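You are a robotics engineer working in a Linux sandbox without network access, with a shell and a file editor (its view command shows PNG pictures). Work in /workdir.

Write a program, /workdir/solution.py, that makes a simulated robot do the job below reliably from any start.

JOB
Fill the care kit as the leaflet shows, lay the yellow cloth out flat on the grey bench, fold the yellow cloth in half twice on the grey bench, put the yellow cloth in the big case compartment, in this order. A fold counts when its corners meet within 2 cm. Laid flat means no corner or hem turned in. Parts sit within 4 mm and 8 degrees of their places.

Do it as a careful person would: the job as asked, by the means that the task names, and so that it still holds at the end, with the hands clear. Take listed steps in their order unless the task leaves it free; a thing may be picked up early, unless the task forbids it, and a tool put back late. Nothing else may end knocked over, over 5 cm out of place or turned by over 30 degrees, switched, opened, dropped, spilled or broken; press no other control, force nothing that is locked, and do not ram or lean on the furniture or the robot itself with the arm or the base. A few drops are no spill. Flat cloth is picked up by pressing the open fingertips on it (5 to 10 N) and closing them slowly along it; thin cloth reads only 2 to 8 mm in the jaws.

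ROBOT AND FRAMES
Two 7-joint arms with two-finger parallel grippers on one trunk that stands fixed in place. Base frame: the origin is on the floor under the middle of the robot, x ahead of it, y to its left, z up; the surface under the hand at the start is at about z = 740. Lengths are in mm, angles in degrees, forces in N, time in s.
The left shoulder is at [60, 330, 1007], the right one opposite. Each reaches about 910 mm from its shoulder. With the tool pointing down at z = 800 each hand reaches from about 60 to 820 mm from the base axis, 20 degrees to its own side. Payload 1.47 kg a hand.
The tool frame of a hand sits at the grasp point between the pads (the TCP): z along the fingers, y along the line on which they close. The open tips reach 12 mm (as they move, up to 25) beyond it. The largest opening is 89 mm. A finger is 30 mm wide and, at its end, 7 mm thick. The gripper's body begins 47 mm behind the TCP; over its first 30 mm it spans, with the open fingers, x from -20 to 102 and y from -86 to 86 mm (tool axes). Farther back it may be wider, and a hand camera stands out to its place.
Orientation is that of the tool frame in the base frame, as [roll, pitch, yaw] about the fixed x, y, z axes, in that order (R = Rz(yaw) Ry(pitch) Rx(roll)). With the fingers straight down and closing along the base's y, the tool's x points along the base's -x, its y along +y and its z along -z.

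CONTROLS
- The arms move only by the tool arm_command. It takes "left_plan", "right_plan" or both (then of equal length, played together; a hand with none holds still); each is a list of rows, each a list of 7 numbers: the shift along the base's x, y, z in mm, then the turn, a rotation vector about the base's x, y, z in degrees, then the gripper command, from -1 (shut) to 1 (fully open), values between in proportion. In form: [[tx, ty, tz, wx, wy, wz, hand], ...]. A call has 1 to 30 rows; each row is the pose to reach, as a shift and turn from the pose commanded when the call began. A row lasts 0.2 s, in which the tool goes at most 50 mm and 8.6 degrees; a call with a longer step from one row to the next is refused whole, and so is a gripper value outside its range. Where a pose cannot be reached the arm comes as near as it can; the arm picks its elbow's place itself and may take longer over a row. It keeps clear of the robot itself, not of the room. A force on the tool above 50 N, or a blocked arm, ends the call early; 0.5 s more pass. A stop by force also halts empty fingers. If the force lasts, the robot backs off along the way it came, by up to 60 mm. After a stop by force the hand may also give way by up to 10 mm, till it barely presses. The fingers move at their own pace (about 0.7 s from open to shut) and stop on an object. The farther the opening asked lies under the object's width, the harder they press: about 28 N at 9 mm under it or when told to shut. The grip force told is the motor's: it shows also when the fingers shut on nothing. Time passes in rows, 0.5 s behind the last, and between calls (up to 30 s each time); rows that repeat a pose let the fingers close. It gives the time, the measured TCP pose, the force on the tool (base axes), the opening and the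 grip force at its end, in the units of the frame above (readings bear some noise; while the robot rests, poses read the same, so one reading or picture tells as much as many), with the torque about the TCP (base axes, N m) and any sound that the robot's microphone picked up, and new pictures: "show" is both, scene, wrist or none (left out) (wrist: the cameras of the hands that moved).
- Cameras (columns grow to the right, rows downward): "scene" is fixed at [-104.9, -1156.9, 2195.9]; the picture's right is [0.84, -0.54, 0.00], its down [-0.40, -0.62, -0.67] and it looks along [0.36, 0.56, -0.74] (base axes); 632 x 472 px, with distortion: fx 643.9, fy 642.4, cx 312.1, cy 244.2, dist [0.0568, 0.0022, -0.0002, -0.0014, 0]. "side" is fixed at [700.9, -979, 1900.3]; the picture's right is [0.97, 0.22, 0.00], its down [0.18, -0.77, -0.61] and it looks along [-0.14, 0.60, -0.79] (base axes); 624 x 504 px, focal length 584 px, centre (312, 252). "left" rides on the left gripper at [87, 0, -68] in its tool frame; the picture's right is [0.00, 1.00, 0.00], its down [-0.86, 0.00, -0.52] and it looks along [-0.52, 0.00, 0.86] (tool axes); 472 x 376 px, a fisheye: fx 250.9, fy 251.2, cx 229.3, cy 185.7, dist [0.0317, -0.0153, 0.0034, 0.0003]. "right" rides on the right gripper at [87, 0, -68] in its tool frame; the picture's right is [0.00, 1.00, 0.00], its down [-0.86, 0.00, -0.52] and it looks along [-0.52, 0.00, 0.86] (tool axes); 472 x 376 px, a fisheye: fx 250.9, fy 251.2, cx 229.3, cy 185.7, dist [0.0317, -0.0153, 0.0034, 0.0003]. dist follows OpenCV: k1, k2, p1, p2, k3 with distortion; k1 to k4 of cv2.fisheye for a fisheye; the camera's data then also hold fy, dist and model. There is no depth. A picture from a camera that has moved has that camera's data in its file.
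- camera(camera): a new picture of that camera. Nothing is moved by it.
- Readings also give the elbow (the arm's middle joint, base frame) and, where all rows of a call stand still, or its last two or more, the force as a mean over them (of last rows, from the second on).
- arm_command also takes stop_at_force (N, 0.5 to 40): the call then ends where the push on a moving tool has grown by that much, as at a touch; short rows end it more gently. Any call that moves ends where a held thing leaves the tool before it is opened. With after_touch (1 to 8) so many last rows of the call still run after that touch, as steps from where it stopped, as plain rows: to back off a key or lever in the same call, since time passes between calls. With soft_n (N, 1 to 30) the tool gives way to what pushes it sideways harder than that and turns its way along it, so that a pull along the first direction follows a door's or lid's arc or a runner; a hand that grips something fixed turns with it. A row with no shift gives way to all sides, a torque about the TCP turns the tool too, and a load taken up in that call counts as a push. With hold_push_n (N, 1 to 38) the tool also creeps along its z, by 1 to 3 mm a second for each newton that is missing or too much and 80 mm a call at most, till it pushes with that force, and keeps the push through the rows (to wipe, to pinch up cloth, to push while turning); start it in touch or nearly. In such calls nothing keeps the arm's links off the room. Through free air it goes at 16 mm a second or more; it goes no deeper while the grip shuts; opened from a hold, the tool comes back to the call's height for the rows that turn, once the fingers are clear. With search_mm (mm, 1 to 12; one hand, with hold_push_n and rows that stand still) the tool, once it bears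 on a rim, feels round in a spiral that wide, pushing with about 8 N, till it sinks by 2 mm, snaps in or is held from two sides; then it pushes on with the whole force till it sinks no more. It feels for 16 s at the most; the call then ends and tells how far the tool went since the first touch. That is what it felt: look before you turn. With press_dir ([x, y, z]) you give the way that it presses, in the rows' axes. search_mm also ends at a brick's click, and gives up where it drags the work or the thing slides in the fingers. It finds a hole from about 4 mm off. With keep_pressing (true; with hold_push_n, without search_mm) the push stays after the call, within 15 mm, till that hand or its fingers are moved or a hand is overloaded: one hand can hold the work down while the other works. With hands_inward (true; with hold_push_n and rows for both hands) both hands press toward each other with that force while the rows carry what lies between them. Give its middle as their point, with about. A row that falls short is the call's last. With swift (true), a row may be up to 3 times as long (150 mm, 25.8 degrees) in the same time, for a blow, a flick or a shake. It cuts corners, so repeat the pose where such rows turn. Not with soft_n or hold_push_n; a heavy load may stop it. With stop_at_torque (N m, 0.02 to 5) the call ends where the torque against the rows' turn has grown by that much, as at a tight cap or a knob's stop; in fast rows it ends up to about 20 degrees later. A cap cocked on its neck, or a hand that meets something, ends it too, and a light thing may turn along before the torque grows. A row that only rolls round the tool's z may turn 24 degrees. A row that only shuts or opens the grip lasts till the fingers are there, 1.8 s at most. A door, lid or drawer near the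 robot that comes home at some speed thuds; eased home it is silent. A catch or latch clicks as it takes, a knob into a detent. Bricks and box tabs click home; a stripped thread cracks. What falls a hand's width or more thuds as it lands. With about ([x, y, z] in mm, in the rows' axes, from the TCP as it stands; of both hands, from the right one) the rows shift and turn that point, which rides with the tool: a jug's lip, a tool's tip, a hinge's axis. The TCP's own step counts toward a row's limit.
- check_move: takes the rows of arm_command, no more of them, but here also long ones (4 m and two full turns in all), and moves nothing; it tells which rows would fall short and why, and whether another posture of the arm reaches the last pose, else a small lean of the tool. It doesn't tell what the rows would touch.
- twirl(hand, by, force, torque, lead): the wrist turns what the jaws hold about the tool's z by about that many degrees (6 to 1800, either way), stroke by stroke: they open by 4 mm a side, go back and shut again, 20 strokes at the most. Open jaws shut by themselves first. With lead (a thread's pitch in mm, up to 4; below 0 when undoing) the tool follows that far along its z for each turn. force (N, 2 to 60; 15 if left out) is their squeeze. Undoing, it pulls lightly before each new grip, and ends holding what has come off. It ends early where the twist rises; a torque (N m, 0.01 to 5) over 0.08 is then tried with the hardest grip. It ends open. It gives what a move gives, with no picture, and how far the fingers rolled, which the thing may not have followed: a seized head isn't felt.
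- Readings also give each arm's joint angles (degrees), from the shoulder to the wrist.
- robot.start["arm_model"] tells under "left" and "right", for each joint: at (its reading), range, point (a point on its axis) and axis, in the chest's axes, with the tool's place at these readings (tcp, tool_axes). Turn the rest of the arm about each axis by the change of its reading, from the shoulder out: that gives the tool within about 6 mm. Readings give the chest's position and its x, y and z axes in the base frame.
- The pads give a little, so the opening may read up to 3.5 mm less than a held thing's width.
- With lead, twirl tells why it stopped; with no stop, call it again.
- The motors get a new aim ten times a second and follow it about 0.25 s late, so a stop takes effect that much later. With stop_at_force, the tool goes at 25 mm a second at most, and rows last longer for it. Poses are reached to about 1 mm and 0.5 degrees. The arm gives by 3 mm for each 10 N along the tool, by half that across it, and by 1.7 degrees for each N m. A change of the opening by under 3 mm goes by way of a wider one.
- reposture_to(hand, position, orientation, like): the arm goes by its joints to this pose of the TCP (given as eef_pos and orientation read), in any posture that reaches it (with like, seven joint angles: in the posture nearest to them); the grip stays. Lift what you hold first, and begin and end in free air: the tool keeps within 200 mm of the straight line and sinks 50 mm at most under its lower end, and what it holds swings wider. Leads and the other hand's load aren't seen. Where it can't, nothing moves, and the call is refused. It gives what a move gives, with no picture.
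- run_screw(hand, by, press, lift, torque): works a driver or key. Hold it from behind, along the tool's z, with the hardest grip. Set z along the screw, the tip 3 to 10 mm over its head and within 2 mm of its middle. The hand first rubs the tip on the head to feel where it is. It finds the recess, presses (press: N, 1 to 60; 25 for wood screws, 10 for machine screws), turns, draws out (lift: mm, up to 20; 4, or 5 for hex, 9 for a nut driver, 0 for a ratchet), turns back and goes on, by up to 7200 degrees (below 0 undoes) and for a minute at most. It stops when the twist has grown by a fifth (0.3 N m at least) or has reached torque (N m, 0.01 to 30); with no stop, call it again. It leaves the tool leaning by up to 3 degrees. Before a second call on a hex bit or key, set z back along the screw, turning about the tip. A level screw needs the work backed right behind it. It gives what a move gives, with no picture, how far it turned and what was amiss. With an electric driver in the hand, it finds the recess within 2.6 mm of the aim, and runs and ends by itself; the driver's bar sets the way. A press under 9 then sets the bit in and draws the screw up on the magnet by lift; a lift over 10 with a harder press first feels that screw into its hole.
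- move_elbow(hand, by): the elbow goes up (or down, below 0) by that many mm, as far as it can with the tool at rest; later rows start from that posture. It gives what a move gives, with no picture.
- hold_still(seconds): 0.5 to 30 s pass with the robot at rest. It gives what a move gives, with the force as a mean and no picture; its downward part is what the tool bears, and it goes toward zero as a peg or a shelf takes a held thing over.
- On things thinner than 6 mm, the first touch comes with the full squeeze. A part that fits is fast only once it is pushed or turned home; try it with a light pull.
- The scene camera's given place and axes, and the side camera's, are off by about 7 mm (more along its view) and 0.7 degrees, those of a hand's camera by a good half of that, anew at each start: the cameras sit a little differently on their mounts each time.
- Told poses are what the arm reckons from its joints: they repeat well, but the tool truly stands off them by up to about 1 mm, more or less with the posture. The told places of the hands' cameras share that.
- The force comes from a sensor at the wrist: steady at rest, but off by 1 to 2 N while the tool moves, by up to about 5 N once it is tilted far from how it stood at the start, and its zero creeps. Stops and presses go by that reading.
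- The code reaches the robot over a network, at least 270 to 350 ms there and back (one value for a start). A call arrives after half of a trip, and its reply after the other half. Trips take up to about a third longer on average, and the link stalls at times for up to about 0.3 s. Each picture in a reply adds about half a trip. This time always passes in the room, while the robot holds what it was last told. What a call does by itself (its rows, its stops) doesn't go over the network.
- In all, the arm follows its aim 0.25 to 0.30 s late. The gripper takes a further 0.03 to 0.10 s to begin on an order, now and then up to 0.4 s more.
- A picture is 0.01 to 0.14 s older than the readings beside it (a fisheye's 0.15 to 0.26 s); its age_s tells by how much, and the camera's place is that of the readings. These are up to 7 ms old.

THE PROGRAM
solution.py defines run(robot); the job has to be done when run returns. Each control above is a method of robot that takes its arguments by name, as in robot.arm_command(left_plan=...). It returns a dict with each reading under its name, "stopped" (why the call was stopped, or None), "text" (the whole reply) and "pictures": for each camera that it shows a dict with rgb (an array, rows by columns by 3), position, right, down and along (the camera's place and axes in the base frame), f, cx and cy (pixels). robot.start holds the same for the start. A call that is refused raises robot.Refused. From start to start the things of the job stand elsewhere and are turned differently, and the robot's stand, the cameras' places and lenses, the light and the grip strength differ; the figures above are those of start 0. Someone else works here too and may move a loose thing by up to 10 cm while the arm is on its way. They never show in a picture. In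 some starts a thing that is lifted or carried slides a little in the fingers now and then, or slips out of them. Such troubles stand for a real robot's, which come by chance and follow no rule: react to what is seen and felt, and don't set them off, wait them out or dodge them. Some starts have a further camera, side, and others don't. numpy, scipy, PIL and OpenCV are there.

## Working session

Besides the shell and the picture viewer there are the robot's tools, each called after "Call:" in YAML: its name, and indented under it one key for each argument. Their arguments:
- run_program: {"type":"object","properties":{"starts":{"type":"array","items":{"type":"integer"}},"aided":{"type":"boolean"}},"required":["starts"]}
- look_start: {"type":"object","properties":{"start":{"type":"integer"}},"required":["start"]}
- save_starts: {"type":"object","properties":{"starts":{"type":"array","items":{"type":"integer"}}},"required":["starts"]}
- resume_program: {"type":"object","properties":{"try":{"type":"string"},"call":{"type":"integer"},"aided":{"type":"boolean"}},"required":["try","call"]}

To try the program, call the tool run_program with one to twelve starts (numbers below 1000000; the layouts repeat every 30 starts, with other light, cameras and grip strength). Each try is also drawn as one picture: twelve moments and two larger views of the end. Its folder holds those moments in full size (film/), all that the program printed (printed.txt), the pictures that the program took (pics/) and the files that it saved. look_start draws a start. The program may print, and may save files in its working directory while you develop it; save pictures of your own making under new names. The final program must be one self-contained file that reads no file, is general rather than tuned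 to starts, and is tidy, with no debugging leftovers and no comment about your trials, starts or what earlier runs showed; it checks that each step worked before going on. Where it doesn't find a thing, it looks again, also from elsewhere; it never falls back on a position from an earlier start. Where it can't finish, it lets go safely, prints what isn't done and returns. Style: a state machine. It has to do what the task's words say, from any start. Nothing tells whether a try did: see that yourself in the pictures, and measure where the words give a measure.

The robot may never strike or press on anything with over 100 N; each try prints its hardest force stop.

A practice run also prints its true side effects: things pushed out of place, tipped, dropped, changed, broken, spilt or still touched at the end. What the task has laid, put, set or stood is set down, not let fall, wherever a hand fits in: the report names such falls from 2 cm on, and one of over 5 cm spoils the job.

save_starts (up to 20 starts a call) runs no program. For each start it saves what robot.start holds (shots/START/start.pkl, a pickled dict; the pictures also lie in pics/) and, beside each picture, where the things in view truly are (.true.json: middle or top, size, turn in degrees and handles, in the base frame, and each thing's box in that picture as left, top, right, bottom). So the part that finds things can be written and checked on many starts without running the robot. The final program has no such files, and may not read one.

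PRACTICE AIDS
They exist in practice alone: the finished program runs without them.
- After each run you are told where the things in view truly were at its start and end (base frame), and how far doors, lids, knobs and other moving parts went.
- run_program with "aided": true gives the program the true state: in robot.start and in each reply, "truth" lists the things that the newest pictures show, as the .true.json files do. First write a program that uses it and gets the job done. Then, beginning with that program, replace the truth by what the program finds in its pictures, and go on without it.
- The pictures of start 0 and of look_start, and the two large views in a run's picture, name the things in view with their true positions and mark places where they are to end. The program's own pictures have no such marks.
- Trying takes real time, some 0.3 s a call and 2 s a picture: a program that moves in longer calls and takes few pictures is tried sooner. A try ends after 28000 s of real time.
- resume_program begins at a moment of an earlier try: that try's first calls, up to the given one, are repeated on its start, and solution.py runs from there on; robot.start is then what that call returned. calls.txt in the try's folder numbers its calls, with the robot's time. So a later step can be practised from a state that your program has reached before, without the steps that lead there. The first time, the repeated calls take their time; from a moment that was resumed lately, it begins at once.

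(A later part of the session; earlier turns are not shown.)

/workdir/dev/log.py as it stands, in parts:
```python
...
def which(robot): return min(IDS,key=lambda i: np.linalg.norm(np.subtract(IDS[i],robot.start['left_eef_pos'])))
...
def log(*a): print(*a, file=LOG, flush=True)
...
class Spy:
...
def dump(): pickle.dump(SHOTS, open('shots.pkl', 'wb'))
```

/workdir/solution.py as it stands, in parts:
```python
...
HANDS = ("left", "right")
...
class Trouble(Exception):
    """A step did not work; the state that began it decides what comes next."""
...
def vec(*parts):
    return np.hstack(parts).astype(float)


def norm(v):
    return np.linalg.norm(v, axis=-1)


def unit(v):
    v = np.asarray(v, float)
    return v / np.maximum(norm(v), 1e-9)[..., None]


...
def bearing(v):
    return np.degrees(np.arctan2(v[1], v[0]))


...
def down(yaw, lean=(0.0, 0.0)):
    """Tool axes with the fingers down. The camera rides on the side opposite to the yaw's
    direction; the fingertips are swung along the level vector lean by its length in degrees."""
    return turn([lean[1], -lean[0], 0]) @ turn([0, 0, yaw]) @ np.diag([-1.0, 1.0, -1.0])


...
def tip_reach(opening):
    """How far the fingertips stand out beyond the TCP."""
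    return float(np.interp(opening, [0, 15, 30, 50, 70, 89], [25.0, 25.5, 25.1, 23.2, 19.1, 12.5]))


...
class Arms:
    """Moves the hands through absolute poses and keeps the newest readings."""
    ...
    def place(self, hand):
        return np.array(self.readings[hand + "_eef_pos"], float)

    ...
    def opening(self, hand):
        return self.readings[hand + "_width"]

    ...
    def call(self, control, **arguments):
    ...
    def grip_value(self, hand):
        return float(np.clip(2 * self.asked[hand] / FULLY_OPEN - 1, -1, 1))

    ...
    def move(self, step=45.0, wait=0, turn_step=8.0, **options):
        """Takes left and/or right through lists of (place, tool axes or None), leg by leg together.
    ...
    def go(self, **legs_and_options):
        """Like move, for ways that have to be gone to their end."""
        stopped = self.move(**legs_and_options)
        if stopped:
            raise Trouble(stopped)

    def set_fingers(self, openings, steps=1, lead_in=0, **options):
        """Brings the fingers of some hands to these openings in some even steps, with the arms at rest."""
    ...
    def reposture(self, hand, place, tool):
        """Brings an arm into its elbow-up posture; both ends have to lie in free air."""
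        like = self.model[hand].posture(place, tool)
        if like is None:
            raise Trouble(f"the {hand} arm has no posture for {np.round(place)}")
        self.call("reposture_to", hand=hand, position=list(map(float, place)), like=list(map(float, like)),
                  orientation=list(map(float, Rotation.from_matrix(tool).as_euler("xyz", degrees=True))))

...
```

View /workdir/v/a.png

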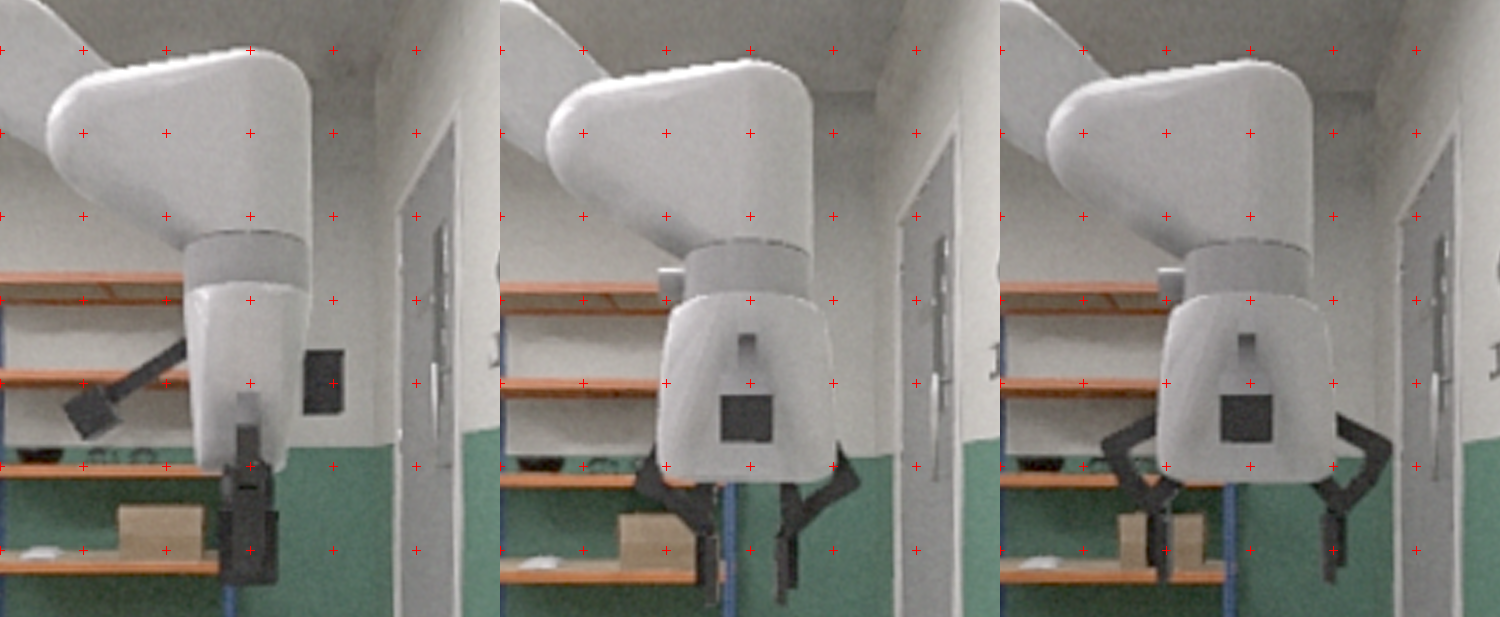

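```bash
cd /workdir; cat > dev/e6.py <<'E'

def cloth(a, tag=''):
    for cam in ('side', 'scene', 'left', 'right'):
        rep = a.call('camera', camera=cam)
        if any(t['name'] == 'yellow cloth' for t in rep['truth']): break
    t = TRUTH['yellow cloth']; log('CLOTH', tag, np.array(t['own_corners']).astype(int).tolist(), t['lies_open'], t['top_z'])
    return np.array(t['own_corners'])
def look(a, ctr, tag):
    a.asked['left'] = a.asked['right'] = 88.8
    a.go(left=[(a.place('left') + [0, 0, 40], None), (vec(ctr[0] + 60, ctr[1] + 30, 1010), down(0, (-15, 0)))], right=[(a.place('right') + [0, 0, 40], None), (vec(ctr[0], ctr[1] - 330, 1010), down(-60))], wait=1)
    rep = a.call('camera', camera='left')
    t = TRUTH['yellow cloth']; log('CLOTH', tag, np.array(t['own_corners']).astype(int).tolist(), t['lies_open'], t['top_z'])
    return np.array(t['own_corners'])
def pinch(a, spots, w=40, push=9, mode=0, thick=1):
    for h in spots: a.asked[h] = w
    a.go(**{h: [(vec(p, 860), down(y)), (vec(p, 790), None)] for h, (p, y) in spots.items()})
    a.go(step=12, **{h: [(vec(p, 740 + tip_reach(w) + thick + 2), None)] for h, (p, y) in spots.items()})
    if mode == 0:
        a.set_fingers({h: 0 for h in spots}, steps=4, lead_in=4, hold_push_n=push, show='wrist')
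    else:
        a.call('arm_command', hold_push_n=push, **{h + '_plan': [[0] * 6 + [a.grip_value(h)]] * 4 for h in spots})
        n = int(w / 5)
        plans = {h + '_plan': [[0, 0, -0.1 * k, 0, 0, 0, 2 * max(0, w - 5 * k) / 88.8 - 1] for k in range(1, n + 4)] for h in spots}
        for h in spots: a.asked[h] = 0
        a.call('arm_command', show='wrist', **plans)
    a.move(step=10, **{h: [(a.place(h) + [0, 0, 22], None)] for h in spots})
    return all(a.opening(h) > 0.9 for h in spots)
def release(a, hands, w=30):
    a.set_fingers({h: w for h in hands}, steps=2, show='wrist')
    a.go(step=15, **{h: [(a.place(h) + [0, 0, 45], None)] for h in hands})
def corner_spot(c, k, inset=24):
    d = unit(c[k][:2] - np.array(TRUTH['yellow cloth']['centre'][:2]))
    return c[k][:2] - inset * d, bearing(d)
def run(robot):
    try: work(robot)
    except Trouble as t: log('TROUBLE', t)
    finally: dump()
STARTS = [1, 3, 4, 5, 6, 9, 15, 16, 20, 24, 25, 29]
def work(robot):
    a = Arms(Spy(robot)); me = which(robot); idx = STARTS.index(me); V = idx % 6; mode = idx // 6
    log('start', me, 'variant', V, 'mode', mode)
    cx, cy = TRUTH['care kit case']['centre'][:2]
    X, Y = cx + 45, cy + 385
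    a.reposture('right', vec(cx + 60, cy + 50, 1000), down(-60))
    c = np.array(TRUTH['yellow cloth']['own_corners'])
    for attempt in range(3):
        p, y = corner_spot(c, 3)
        if pinch(a, {'left': (p, y)}, mode=mode):
            goal = p + np.clip(vec(X + 40, Y - 60) - p, [-100, -260], [50, -70])
            a.go(step=25, left=[(vec(goal, 775), None), (vec(goal, 768), None)])
            release(a, ['left']); c = look(a, (X + 60, Y + 60), 'fetched'); break
        release(a, ['left']); c = cloth(a, 'missed')
    for attempt in range(3):
        pl, yl = corner_spot(c, 2); pr, yr = corner_spot(c, 3)
        if pinch(a, {'left': (pl, yl + 180), 'right': (pr, yr + 180)}, mode=mode): break
        a.go(**{h: [(vec(a.place(h)[:2], 769), None)] for h in HANDS}); release(a, HANDS); c = look(a, (X + 60, Y + 60), 'missed')
    x0 = X - 150
    a.go(left=[(a.place('left') + [0, 0, 80], None), (vec(x0, Y + 110, 1090), down(225))], right=[(a.place('right') + [0, 0, 80], None), (vec(x0, Y - 110, 1090), down(135))])
    a.move(left=[(vec(x0, Y + 160, 1090), None)], right=[(vec(x0, Y - 160, 1090), None)], step=4, stop_at_force=1.5)
    half = (a.place('left') - a.place('right'))[1] / 2 - 5
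    way = [(x0, 1045), (x0 + 255, 790), (x0 + 285, 768)]
    a.go(step=30, left=[(vec(x, Y + half, z), None) for x, z in way], right=[(vec(x, Y - half, z), None) for x, z in way])
    release(a, HANDS)
    c = look(a, (X, Y), 'flat')
    # ---- fold one: far corners onto the near ones
    far = np.argsort(-c[:, 0]); fl, fr = sorted(far[:2], key=lambda k: -c[k, 1]); nl, nr = sorted(far[2:], key=lambda k: -c[k, 1])
    if min(norm(c[fl] - c[fr]), norm(c[nl] - c[nr]), norm(c[fl] - c[nl]), norm(c[fr] - c[nr])) < 260: raise Trouble('not flat')
    def fold(pairs, V, thick, w):
        spots, ends = {}, {}
        hs = list(pairs)
        for h in hs:
            p, q = pairs[h]; o = pairs[hs[1 - hs.index(h)]][0]
            u = unit(q - p); v = unit(o - p); v = unit(v - u * (v @ u))
            side = 20 if thick == 1 else 11
            du, dv, cam, land = {0: (15 - w / 2, side, -v, 6), 1: (25 - w / 2, side, -v, 10), 2: (18, 18 - w / 2, u, 18), 3: (10, 10, u - v, 10), 4: (17, 17, -u - v, 17), 5: (w / 2 + 5, side, -v, w / 2)}[V]
            spots[h] = (p + u * du + v * dv, bearing(-cam)); ends[h] = q - u * land + v * dv
        if not pinch(a, spots, w=w, mode=mode, thick=thick): log('FOLD PINCH MISSED')
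        legs = {}
        for h in hs:
            s, e = spots[h][0], ends[h]; L = norm(e - s)
            legs[h] = [(vec(s + (e - s) * f, 765 + z), None) for f, z in [(0.1, 0.13 * L), (0.45, 0.43 * L), (0.58, 0.43 * L), (0.9, 0.13 * L), (1, 3 + 2 * thick)]]
        a.move(step=20, wait=1, **legs)
        release(a, hs)
    fold({'left': (c[fl, :2], c[nl, :2]), 'right': (c[fr, :2], c[nr, :2])}, V, 1, 36)
    c = look(a, (X - 60, Y), 'fold1')
    log('GAP1', (c[fl] - c[nl]), (c[fr] - c[nr]))
    # ---- fold two: the left end onto the right end
    u = unit((c[nr] - c[nl])[:2]); n = np.array([-u[1], u[0]]); n *= np.sign(n[0])
    pl = (c[nl, :2] + c[fl, :2]) / 2; pr = (c[nr, :2] + c[fr, :2]) / 2
    if V in (0, 1, 5):
        fold({'left': (pl + 149 * n, pr + 149 * n), 'right': (pl, pr)}, V, 2, 40)
    else:
        w = 40; du = {2: 0, 3: 10, 4: 25}[V]; land = {2: 8, 3: 14, 4: 22}[V]
        s = pl + 75 * n + du * u; e = pr + 75 * n - land * u; L = norm(e - s)
        if not pinch(a, {'left': (s, bearing(-n))}, w=w, mode=mode, thick=2): log('FOLD PINCH MISSED')
        a.move(step=20, wait=1, left=[(vec(s + (e - s) * f, 765 + z), None) for f, z in [(0.1, 0.13 * L), (0.45, 0.43 * L), (0.58, 0.43 * L), (0.9, 0.13 * L), (1, 7)]])
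        release(a, ['left'])
    c = look(a, (X - 60, Y - 70), 'fold2')
    log('GAP2', (c - c.mean(0)).round().tolist())
    # ---- into the case with one hand
    m = np.array(TRUTH['yellow cloth']['centre'][:2])
    w = (45, 65, 45, 65, 45, 65)[V]; yaw = bearing(n) + (0, 0, -90, -90, -45, -45)[V]
    a.go(left=[(vec(X, Y + 300, 1010), down(0))])
    if not pinch(a, {'right': (m, yaw)}, w=w, mode=mode, thick=4): log('CARRY PINCH MISSED')
    a.move(right=[(vec(m, 900), None), (vec(cx, cy + 63, 900), None)], step=25, show='both')
    a.move(right=[(vec(cx, cy + 63, 757 + 25 + 7), None)], step=15, show='wrist')
    release(a, ['right'], w=w)
    a.asked['right'] = 88.8
    a.go(right=[(vec(cx + 50, cy + 63, 950), down(0, (-15, 0)))], show='wrist')
    t = TRUTH['yellow cloth']; c = np.array(t['own_corners']); log('CLOTH end', t['lies_open'], t['top_z'])
    log('GAP3', (c - c.mean(0)).round().tolist())
E
cat src/a_*.py src/b_*.py dev/log.py dev/e6.py > solution.py
```

```text
(no output)
```

Call:
run_program:
  starts: [1,3,4,5,6,9,15,16,20,24,25,29]
  aided: true

```text
start 1: the program ran to its end; ended at 164 s after 48 calls; force stops 0; side effects: none; picture: runs/008_start1/film.png
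truly, at the start (base frame, mm): wax tin middle [666.0, -120.0, 765.0], turned 135.0 degrees; round sponge middle [628.0, -496.0, 763.0], turned -73.0 degrees; oil bottle middle [732.0, -401.0, 773.0], turned 121.0 degrees; grease tub middle [589.0, -260.0, 770.0], turned -153.0 degrees; paint bottle middle [686.0, -326.0, 777.0], turned -105.0 degrees; saddle brush middle [673.0, -247.0, 768.0], turned 124.0 degrees; yellow cloth middle [558.0, 264.0, 755.0], its own corners [[452.0, 201.0, 741.0], [540.0, 260.0, 741.0], [669.0, 381.0, 741.0], [609.0, 181.0, 741.0]], 27% lying open; grey bench top [685.0, -100.0, 740.0], turned -90.0 degrees; big case compartment top [443.0, -237.0, 757.0], turned -90.0 degrees; care kit case middle [443.0, -300.0, 767.0], turned -90.0 degrees
truly, at the end (base frame, mm): wax tin middle [666.0, -120.0, 765.0], turned 135.0 degrees; round sponge middle [628.0, -496.0, 763.0], turned -73.0 degrees; oil bottle middle [732.0, -401.0, 773.0], turned 121.0 degrees; grease tub middle [589.0, -260.0, 770.0], turned -153.0 degrees; paint bottle middle [686.0, -326.0, 777.0], turned -105.0 degrees; saddle brush middle [673.0, -247.0, 768.0], turned 124.0 degrees; yellow cloth middle [450.0, 49.0, 744.0], its own corners [[313.0, -86.0, 741.0], [365.0, 223.0, 741.0], [612.0, 87.0, 747.0], [376.0, -75.0, 745.0]], 67% lying open; grey bench top [685.0, -100.0, 740.0], turned -90.0 degrees; big case compartment top [443.0, -237.0, 757.0], turned -90.0 degrees

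start 3: the program ran to its end; ended at 191 s after 58 calls; force stops 0; side effects: none; picture: runs/008_start3/film.png
truly, at the start (base frame, mm): wax tin middle [533.0, -95.0, 765.0], turned 174.0 degrees; round sponge middle [491.0, -457.0, 755.0], turned -22.0 degrees; oil bottle middle [550.0, -432.0, 790.0], turned 93.0 degrees; grease tub middle [639.0, -154.0, 758.0], turned -89.0 degrees; paint bottle middle [477.0, -335.0, 777.0], turned 71.0 degrees; saddle brush middle [576.0, -334.0, 768.0], turned 103.0 degrees; yellow cloth middle [539.0, 314.0, 758.0], its own corners [[412.0, 306.0, 742.0], [515.0, 314.0, 741.0], [658.0, 398.0, 741.0], [546.0, 247.0, 741.0]], 25% lying open; grey bench top [585.0, -50.0, 740.0], turned -90.0 degrees; big case compartment top [343.0, -187.0, 757.0], turned -90.0 degrees; care kit work board middle [415.0, -250.0, 746.0], turned -90.0 degrees; care kit case middle [343.0, -250.0, 767.0], turned -90.0 degrees; care kit leaflet middle [766.0, -254.0, 873.0], turned -94.0 degrees
truly, at the end (base frame, mm): wax tin middle [533.0, -95.0, 765.0], turned 174.0 degrees; round sponge middle [491.0, -457.0, 755.0], turned -22.0 degrees; oil bottle middle [550.0, -432.0, 790.0], turned 93.0 degrees; grease tub middle [639.0, -154.0, 758.0], turned -89.0 degrees; paint bottle middle [477.0, -335.0, 777.0], turned 71.0 degrees; saddle brush middle [576.0, -334.0, 768.0], turned 103.0 degrees; yellow cloth middle [330.0, -129.0, 771.0], its own corners [[257.0, -20.0, 741.0], [270.0, -133.0, 759.0], [305.0, -224.0, 758.0], [261.0, -63.0, 752.0]], 30% lying open; grey bench top [585.0, -50.0, 740.0], turned -90.0 degrees; big case compartment top [343.0, -187.0, 757.0], turned -90.0 degrees; care kit work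 board middle [415.0, -250.0, 746.0], turned -90.0 degrees; care kit case middle [343.0, -250.0, 767.0], turned -90.0 degrees; care kit leaflet middle [766.0, -254.0, 873.0], turned -94.0 degrees

start 4: the program ran to its end; ended at 81 s after 25 calls; force stops 0; side effects: none; picture: runs/008_start4/film.png
truly, at the start (base frame, mm): wax tin middle [552.0, -156.0, 762.0], turned 34.0 degrees; round sponge middle [491.0, -241.0, 767.0], turned -101.0 degrees; oil bottle middle [591.0, -254.0, 790.0], turned -176.0 degrees; grease tub middle [487.0, -371.0, 770.0], turned -72.0 degrees; paint bottle middle [551.0, -482.0, 777.0], turned -5.0 degrees; saddle brush middle [537.0, -560.0, 764.0], turned -109.0 degrees; yellow cloth middle [502.0, 257.0, 758.0], its own corners [[388.0, 267.0, 741.0], [478.0, 241.0, 745.0], [630.0, 296.0, 741.0], [515.0, 183.0, 741.0]], 22% lying open; grey bench top [585.0, -150.0, 740.0], turned -90.0 degrees; big case compartment top [343.0, -287.0, 757.0], turned -90.0 degrees; care kit leaflet middle [761.0, -368.0, 873.0], turned -87.0 degrees; care kit work board middle [415.0, -350.0, 746.0], turned -90.0 degrees; care kit case middle [343.0, -350.0, 767.0], turned -90.0 degrees
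truly, at the end (base frame, mm): wax tin middle [552.0, -156.0, 762.0], turned 34.0 degrees; round sponge middle [491.0, -241.0, 767.0], turned -101.0 degrees; oil bottle middle [591.0, -254.0, 790.0], turned -176.0 degrees; grease tub middle [487.0, -371.0, 770.0], turned -72.0 degrees; paint bottle middle [551.0, -482.0, 777.0], turned -5.0 degrees; saddle brush middle [537.0, -560.0, 764.0], turned -109.0 degrees; yellow cloth middle [395.0, 24.0, 745.0], its own corners [[282.0, -144.0, 741.0], [240.0, 164.0, 742.0], [541.0, 179.0, 747.0], [537.0, -110.0, 754.0]], 83% lying open; grey bench top [585.0, -150.0, 740.0], turned -90.0 degrees; big case compartment top [343.0, -287.0, 757.0], turned -90.0 degrees; care kit work board middle [415.0, -350.0, 746.0], turned -90.0 degrees; care kit case middle [343.0, -350.0, 767.0], turned -90.0 degrees; care kit leaflet middle [761.0, -368.0, 873.0], turned -87.0 degrees

start 5: the program ran to its end; ended at 228 s after 69 calls; force stops 0; side effects: none; picture: runs/008_start5/film.png
truly, at the start (base frame, mm): wax tin middle [540.0, -28.0, 753.0], turned -110.0 degrees; round sponge middle [612.0, -126.0, 762.0], turned 171.0 degrees; oil bottle middle [548.0, -485.0, 778.0], turned 65.0 degrees; grease tub middle [508.0, -368.0, 770.0], turned -171.0 degrees; paint bottle middle [474.0, -457.0, 765.0], turned 141.0 degrees; saddle brush middle [532.0, -237.0, 768.0], turned 177.0 degrees; yellow cloth middle [500.0, 364.0, 757.0], its own corners [[380.0, 367.0, 741.0], [478.0, 355.0, 741.0], [642.0, 427.0, 741.0], [497.0, 283.0, 740.0]], 27% lying open; grey bench top [585.0, -50.0, 740.0], turned -90.0 degrees; big case compartment top [343.0, -187.0, 757.0], turned -90.0 degrees; care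 kit work board middle [415.0, -250.0, 746.0], turned -90.0 degrees; care kit case middle [343.0, -250.0, 767.0], turned -90.0 degrees; care kit leaflet middle [769.0, -227.0, 873.0], turned -86.0 degrees
truly, at the end (base frame, mm): wax tin middle [537.0, -25.0, 753.0], turned -89.0 degrees; round sponge middle [612.0, -126.0, 762.0], turned 171.0 degrees; oil bottle middle [548.0, -485.0, 778.0], turned 65.0 degrees; grease tub middle [508.0, -368.0, 770.0], turned -171.0 degrees; paint bottle middle [474.0, -457.0, 765.0], turned 141.0 degrees; saddle brush middle [532.0, -237.0, 768.0], turned 177.0 degrees; yellow cloth middle [338.0, -172.0, 769.0], its own corners [[307.0, -116.0, 758.0], [266.0, -84.0, 781.0], [396.0, -30.0, 778.0], [391.0, -162.0, 758.0]], 31% lying open; grey bench top [585.0, -50.0, 740.0], turned -90.0 degrees; big case compartment top [343.0, -187.0, 757.0], turned -90.0 degrees; care kit work board middle [415.0, -250.0, 746.0], turned -90.0 degrees; care kit case middle [343.0, -250.0, 767.0], turned -90.0 degrees; care kit leaflet middle [769.0, -227.0, 873.0], turned -86.0 degrees

start 6: the program ran to its end; ended at 105 s after 33 calls; force stops 0; side effects: none; picture: runs/008_start6/film.png
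truly, at the start (base frame, mm): wax tin middle [528.0, -167.0, 765.0], turned 108.0 degrees; round sponge middle [522.0, -251.0, 767.0], turned -178.0 degrees; oil bottle middle [486.0, -462.0, 790.0], turned 59.0 degrees; grease tub middle [581.0, -248.0, 770.0], turned 63.0 degrees; paint bottle middle [591.0, -313.0, 777.0], turned -32.0 degrees; saddle brush middle [577.0, -424.0, 768.0], turned -14.0 degrees; yellow cloth middle [458.0, 273.0, 758.0], its own corners [[339.0, 258.0, 741.0], [446.0, 262.0, 741.0], [582.0, 349.0, 741.0], [474.0, 198.0, 741.0]], 24% lying open; grey bench top [585.0, -150.0, 740.0], turned -90.0 degrees; big case compartment top [343.0, -287.0, 757.0], turned -90.0 degrees; care kit work board middle [415.0, -350.0, 746.0], turned -90.0 degrees; care kit case middle [343.0, -350.0, 767.0], turned -90.0 degrees
truly, at the end (base frame, mm): wax tin middle [528.0, -167.0, 765.0], turned 108.0 degrees; round sponge middle [522.0, -251.0, 767.0], turned -178.0 degrees; oil bottle middle [486.0, -462.0, 790.0], turned 59.0 degrees; grease tub middle [581.0, -248.0, 770.0], turned 63.0 degrees; paint bottle middle [591.0, -313.0, 777.0], turned -32.0 degrees; saddle brush middle [577.0, -424.0, 768.0], turned -14.0 degrees; yellow cloth middle [290.0, -4.0, 744.0], its own corners [[232.0, -158.0, 741.0], [252.0, 156.0, 741.0], [275.0, 146.0, 742.0], [309.0, -140.0, 758.0]], 40% lying open; grey bench top [585.0, -150.0, 740.0], turned -90.0 degrees; big case compartment top [343.0, -287.0, 757.0], turned -90.0 degrees; care kit work board middle [415.0, -350.0, 746.0], turned -90.0 degrees; care kit case middle [343.0, -350.0, 767.0], turned -90.0 degrees

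start 9: the program ran to its end; ended at 82 s after 25 calls; force stops 0; side effects: none; picture: runs/008_start9/film.png
truly, at the start (base frame, mm): wax tin middle [549.0, -387.0, 765.0], turned -22.0 degrees; round sponge middle [619.0, -302.0, 767.0], turned -78.0 degrees; oil bottle middle [648.0, -451.0, 790.0], turned -96.0 degrees; grease tub middle [544.0, -314.0, 770.0], turned -149.0 degrees; paint bottle middle [568.0, -518.0, 777.0], turned 32.0 degrees; saddle brush middle [576.0, -134.0, 763.0], turned 50.0 degrees; yellow cloth middle [486.0, 220.0, 761.0], its own corners [[377.0, 167.0, 743.0], [468.0, 201.0, 740.0], [579.0, 331.0, 741.0], [498.0, 148.0, 741.0]], 26% lying open; grey bench top [635.0, -150.0, 740.0], turned -90.0 degrees; big case compartment top [393.0, -287.0, 757.0], turned -90.0 degrees; care kit case middle [393.0, -350.0, 767.0], turned -90.0 degrees
truly, at the end (base frame, mm): wax tin middle [549.0, -387.0, 765.0], turned -22.0 degrees; round sponge middle [619.0, -302.0, 767.0], turned -78.0 degrees; oil bottle middle [648.0, -451.0, 790.0], turned -96.0 degrees; grease tub middle [544.0, -314.0, 770.0], turned -149.0 degrees; paint bottle middle [568.0, -518.0, 777.0], turned 32.0 degrees; saddle brush middle [580.0, -136.0, 763.0], turned 43.0 degrees; yellow cloth middle [446.0, 22.0, 745.0], its own corners [[389.0, -92.0, 742.0], [289.0, 156.0, 741.0], [589.0, 181.0, 754.0], [588.0, -111.0, 752.0]], 78% lying open; grey bench top [635.0, -150.0, 740.0], turned -90.0 degrees; big case compartment top [393.0, -287.0, 757.0], turned -90.0 degrees; care kit work board middle [465.0, -350.0, 746.0], turned -90.0 degrees; care kit case middle [393.0, -350.0, 767.0], turned -90.0 degrees; care kit leaflet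 middle [811.0, -323.0, 873.0], turned -92.0 degrees

start 15: the program ran to its end; ended at 112 s after 35 calls; force stops 0; side effects: none; picture: runs/008_start15/film.png
truly, at the start (base frame, mm): wax tin middle [648.0, -136.0, 753.0], turned 67.0 degrees; round sponge middle [663.0, -469.0, 767.0], turned 135.0 degrees; oil bottle middle [594.0, -528.0, 790.0], turned -20.0 degrees; grease tub middle [687.0, -566.0, 758.0], turned 1.0 degrees; paint bottle middle [695.0, -403.0, 777.0], turned 61.0 degrees; saddle brush middle [644.0, -306.0, 768.0], turned 167.0 degrees; yellow cloth middle [590.0, 276.0, 756.0], its own corners [[471.0, 251.0, 741.0], [564.0, 263.0, 741.0], [694.0, 371.0, 741.0], [620.0, 192.0, 741.0]], 24% lying open; grey bench top [685.0, -150.0, 740.0], turned -90.0 degrees; big case compartment top [443.0, -287.0, 757.0], turned -90.0 degrees; care kit case middle [443.0, -350.0, 767.0], turned -90.0 degrees
truly, at the end (base frame, mm): wax tin middle [651.0, -138.0, 753.0], turned 66.0 degrees; round sponge middle [663.0, -469.0, 767.0], turned 135.0 degrees; oil bottle middle [594.0, -528.0, 790.0], turned -20.0 degrees; grease tub middle [687.0, -566.0, 758.0], turned 1.0 degrees; paint bottle middle [695.0, -403.0, 777.0], turned 61.0 degrees; saddle brush middle [644.0, -306.0, 768.0], turned 167.0 degrees; yellow cloth middle [497.0, 31.0, 743.0], its own corners [[359.0, -138.0, 741.0], [342.0, 173.0, 741.0], [642.0, 194.0, 748.0], [594.0, -80.0, 741.0]], 89% lying open; grey bench top [685.0, -150.0, 740.0], turned -90.0 degrees; big case compartment top [443.0, -287.0, 757.0], turned -90.0 degrees; care kit work board middle [515.0, -350.0, 746.0], turned -90.0 degrees; care kit case middle [443.0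, -350.0, 767.0], turned -90.0 degrees; care kit leaflet middle [873.0, -320.0, 873.0], turned -81.0 degrees

start 16: the program ran to its end; ended at 124 s after 39 calls; force stops 0; side effects: none; picture: runs/008_start16/film.png
truly, at the start (base frame, mm): wax tin middle [547.0, -180.0, 765.0], turned 94.0 degrees; round sponge middle [505.0, -310.0, 767.0], turned -90.0 degrees; oil bottle middle [574.0, -448.0, 790.0], turned 82.0 degrees; grease tub middle [493.0, -370.0, 770.0], turned -25.0 degrees; paint bottle middle [502.0, -507.0, 777.0], turned 165.0 degrees; saddle brush middle [599.0, -291.0, 768.0], turned -79.0 degrees; yellow cloth middle [484.0, 216.0, 760.0], its own corners [[381.0, 152.0, 741.0], [468.0, 211.0, 740.0], [572.0, 340.0, 741.0], [494.0, 154.0, 741.0]], 27% lying open; grey bench top [585.0, -150.0, 740.0], turned -90.0 degrees; big case compartment top [343.0, -287.0, 757.0], turned -90.0 degrees; care kit work board middle [415.0, -350.0, 746.0], turned -90.0 degrees; care kit case middle [343.0, -350.0, 767.0], turned -90.0 degrees; care kit leaflet middle [744.0, -346.0, 873.0], turned -90.0 degrees
truly, at the end (base frame, mm): wax tin middle [547.0, -180.0, 765.0], turned 94.0 degrees; round sponge middle [505.0, -310.0, 767.0], turned -90.0 degrees; oil bottle middle [574.0, -448.0, 790.0], turned 82.0 degrees; grease tub middle [493.0, -370.0, 770.0], turned -25.0 degrees; paint bottle middle [502.0, -507.0, 777.0], turned 165.0 degrees; saddle brush middle [599.0, -291.0, 768.0], turned -79.0 degrees; yellow cloth middle [440.0, -19.0, 747.0], its own corners [[340.0, -136.0, 742.0], [269.0, 42.0, 742.0], [543.0, 165.0, 742.0], [439.0, -96.0, 741.0]], 56% lying open; grey bench top [585.0, -150.0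, 740.0], turned -90.0 degrees; big case compartment top [343.0, -287.0, 757.0], turned -90.0 degrees; care kit work board middle [415.0, -350.0, 746.0], turned -90.0 degrees; care kit case middle [343.0, -350.0, 767.0], turned -90.0 degrees; care kit leaflet middle [744.0, -346.0, 873.0], turned -90.0 degrees

start 20: the program ran to its end; ended at 212 s after 69 calls; force stops 0; side effects: none; picture: runs/008_start20/film.png
truly, at the start (base frame, mm): wax tin middle [551.0, -145.0, 765.0], turned 41.0 degrees; round sponge middle [648.0, -159.0, 767.0], turned -23.0 degrees; oil bottle middle [708.0, -380.0, 755.0], turned -99.0 degrees; grease tub middle [550.0, -290.0, 770.0], turned -90.0 degrees; paint bottle middle [590.0, -379.0, 777.0], turned 33.0 degrees; saddle brush middle [634.0, -475.0, 755.0], turned 179.0 degrees; yellow cloth middle [576.0, 307.0, 758.0], its own corners [[466.0, 282.0, 741.0], [554.0, 315.0, 741.0], [694.0, 396.0, 741.0], [618.0, 220.0, 741.0]], 26% lying open; grey bench top [635.0, -50.0, 740.0], turned -90.0 degrees; big case compartment top [393.0, -187.0, 757.0], turned -90.0 degrees; care kit case middle [393.0, -250.0, 767.0], turned -90.0 degrees
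truly, at the end (base frame, mm): wax tin middle [551.0, -145.0, 765.0], turned 41.0 degrees; round sponge middle [648.0, -159.0, 767.0], turned -23.0 degrees; oil bottle middle [708.0, -380.0, 755.0], turned -99.0 degrees; grease tub middle [550.0, -290.0, 770.0], turned -90.0 degrees; paint bottle middle [590.0, -379.0, 777.0], turned 33.0 degrees; saddle brush middle [634.0, -475.0, 755.0], turned 179.0 degrees; yellow cloth middle [392.0, -117.0, 772.0], its own corners [[323.0, -44.0, 741.0], [444.0, -124.0, 768.0], [288.0, -73.0, 788.0], [381.0, -52.0, 740.0]], 23% lying open; grey bench top [635.0, -50.0, 740.0], turned -90.0 degrees; big case compartment top [393.0, -189.0, 757.0], turned -90.0 degrees; care kit work board middle [465.0, -250.0, 746.0], turned -90.0 degrees; care kit case middle [393.0, -252.0, 767.0], turned -90.0 degrees; care kit leaflet middle [831.0, -268.0, 873.0], turned -84.0 degrees

start 24: the program ran to its end; ended at 166 s after 54 calls; force stops 0; side effects: care tin is still touched; care cloth is still touched; picture: runs/008_start24/film.png
truly, at the start (base frame, mm): wax tin middle [570.0, -134.0, 753.0], turned -48.0 degrees; round sponge middle [644.0, -263.0, 767.0], turned 75.0 degrees; oil bottle middle [669.0, -464.0, 778.0], turned -173.0 degrees; grease tub middle [551.0, -366.0, 770.0], turned -96.0 degrees; paint bottle middle [569.0, -425.0, 777.0], turned -123.0 degrees; saddle brush middle [623.0, -350.0, 768.0], turned -90.0 degrees; yellow cloth middle [535.0, 198.0, 760.0], its own corners [[416.0, 183.0, 741.0], [525.0, 190.0, 741.0], [621.0, 301.0, 741.0], [529.0, 127.0, 741.0]], 26% lying open; grey bench top [635.0, -150.0, 740.0], turned -90.0 degrees; big case compartment top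 [393.0, -287.0, 757.0], turned -90.0 degrees; care kit work board middle [465.0, -350.0, 746.0], turned -90.0 degrees; care kit case middle [393.0, -350.0, 767.0], turned -90.0 degrees; care kit leaflet middle [810.0, -355.0, 873.0], turned -90.0 degrees
truly, at the end (base frame, mm): wax tin middle [570.0, -133.0, 753.0], turned -42.0 degrees; round sponge middle [644.0, -263.0, 767.0], turned 75.0 degrees; oil bottle middle [669.0, -464.0, 778.0], turned -173.0 degrees; grease tub middle [551.0, -366.0, 770.0], turned -96.0 degrees; paint bottle middle [569.0, -425.0, 777.0], turned -123.0 degrees; saddle brush middle [623.0, -350.0, 768.0], turned -90.0 degrees; yellow cloth middle [444.0, 16.0, 743.0], its own corners [[330.0, -141.0, 741.0], [294.0, 158.0, 745.0], [594.0, 172.0, 744.0], [593.0, -96.0, 771.0]], 90% lying open; grey bench top [635.0, -150.0, 740.0], turned -90.0 degrees; big case compartment top [393.0, -287.0, 757.0], turned -90.0 degrees; care kit work board middle [465.0, -350.0, 746.0], turned -90.0 degrees; care kit leaflet middle [810.0, -355.0, 873.0], turned -90.0 degrees; care kit case middle [393.0, -350.0, 767.0], turned -90.0 degrees

start 25: the program ran to its end; ended at 113 s after 35 calls; force stops 0; side effects: none; picture: runs/008_start25/film.png
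truly, at the start (base frame, mm): wax tin middle [499.0, -96.0, 765.0], turned -166.0 degrees; round sponge middle [505.0, -210.0, 767.0], turned -90.0 degrees; oil bottle middle [576.0, -479.0, 778.0], turned -178.0 degrees; grease tub middle [585.0, -157.0, 770.0], turned 63.0 degrees; paint bottle middle [506.0, -463.0, 752.0], turned 174.0 degrees; saddle brush middle [621.0, -265.0, 756.0], turned -85.0 degrees; yellow cloth middle [459.0, 304.0, 759.0], its own corners [[354.0, 242.0, 741.0], [439.0, 294.0, 741.0], [529.0, 440.0, 741.0], [490.0, 216.0, 741.0]], 29% lying open; grey bench top [585.0, -50.0, 740.0], turned -90.0 degrees; big case compartment top [343.0, -187.0, 757.0], turned -90.0 degrees; care kit work board middle [415.0, -250.0, 746.0], turned -90.0 degrees; care kit case middle [343.0, -250.0, 767.0], turned -90.0 degrees; care kit leaflet middle [758.0, -267.0, 873.0], turned -92.0 degrees
truly, at the end (base frame, mm): wax tin middle [499.0, -96.0, 765.0], turned -166.0 degrees; round sponge middle [505.0, -210.0, 767.0], turned -90.0 degrees; oil bottle middle [576.0, -479.0, 778.0], turned -178.0 degrees; grease tub middle [585.0, -157.0, 770.0], turned 63.0 degrees; paint bottle middle [506.0, -463.0, 752.0], turned 174.0 degrees; saddle brush middle [621.0, -265.0, 756.0], turned -85.0 degrees; yellow cloth middle [290.0, 109.0, 744.0], its own corners [[252.0, -52.0, 741.0], [251.0, 259.0, 741.0], [283.0, 260.0, 753.0], [286.0, -17.0, 748.0]], 43% lying open; grey bench top [585.0, -50.0, 740.0], turned -90.0 degrees; big case compartment top [343.0, -187.0, 757.0], turned -90.0 degrees; care kit work board middle [415.0, -250.0, 746.0], turned -90.0 degrees; care kit case middle [343.0, -250.0, 767.0], turned -90.0 degrees

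start 29: the program ran to its end; ended at 247 s after 74 calls; force stops 0; side effects: none; picture: runs/008_start29/film.png
truly, at the start (base frame, mm): wax tin middle [585.0, -274.0, 765.0], turned 28.0 degrees; round sponge middle [552.0, -546.0, 767.0], turned 9.0 degrees; oil bottle middle [577.0, -387.0, 790.0], turned 133.0 degrees; grease tub middle [500.0, -440.0, 770.0], turned -90.0 degrees; paint bottle middle [617.0, -506.0, 765.0], turned 73.0 degrees; saddle brush middle [524.0, -631.0, 756.0], turned 45.0 degrees; yellow cloth middle [501.0, 232.0, 755.0], its own corners [[391.0, 187.0, 741.0], [483.0, 216.0, 741.0], [606.0, 336.0, 741.0], [525.0, 160.0, 741.0]], 25% lying open; grey bench top [585.0, -200.0, 740.0], turned -90.0 degrees; big case compartment top [343.0, -337.0, 757.0], turned -90.0 degrees; care kit work board middle [415.0, -400.0, 746.0], turned -90.0 degrees; care kit case middle [343.0, -400.0, 767.0], turned -90.0 degrees; care kit leaflet middle [756.0, -375.0, 873.0], turned -90.0 degrees
truly, at the end (base frame, mm): wax tin middle [585.0, -274.0, 765.0], turned 28.0 degrees; round sponge middle [552.0, -546.0, 767.0], turned 9.0 degrees; oil bottle middle [577.0, -387.0, 790.0], turned 133.0 degrees; grease tub middle [500.0, -440.0, 770.0], turned -90.0 degrees; paint bottle middle [617.0, -506.0, 765.0], turned 73.0 degrees; saddle brush middle [524.0, -631.0, 756.0], turned 45.0 degrees; yellow cloth middle [332.0, -272.0, 774.0], its own corners [[306.0, -183.0, 741.0], [293.0, -211.0, 775.0], [306.0, -405.0, 759.0], [275.0, -215.0, 776.0]], 25% lying open; grey bench top [585.0, -200.0, 740.0], turned -90.0 degrees; big case compartment top [343.0, -337.0, 757.0], turned -90.0 degrees; care kit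 work board middle [415.0, -400.0, 746.0], turned -90.0 degrees; care kit case middle [343.0, -400.0, 767.0], turned -90.0 degrees; care kit leaflet middle [756.0, -375.0, 873.0], turned -90.0 degrees
```

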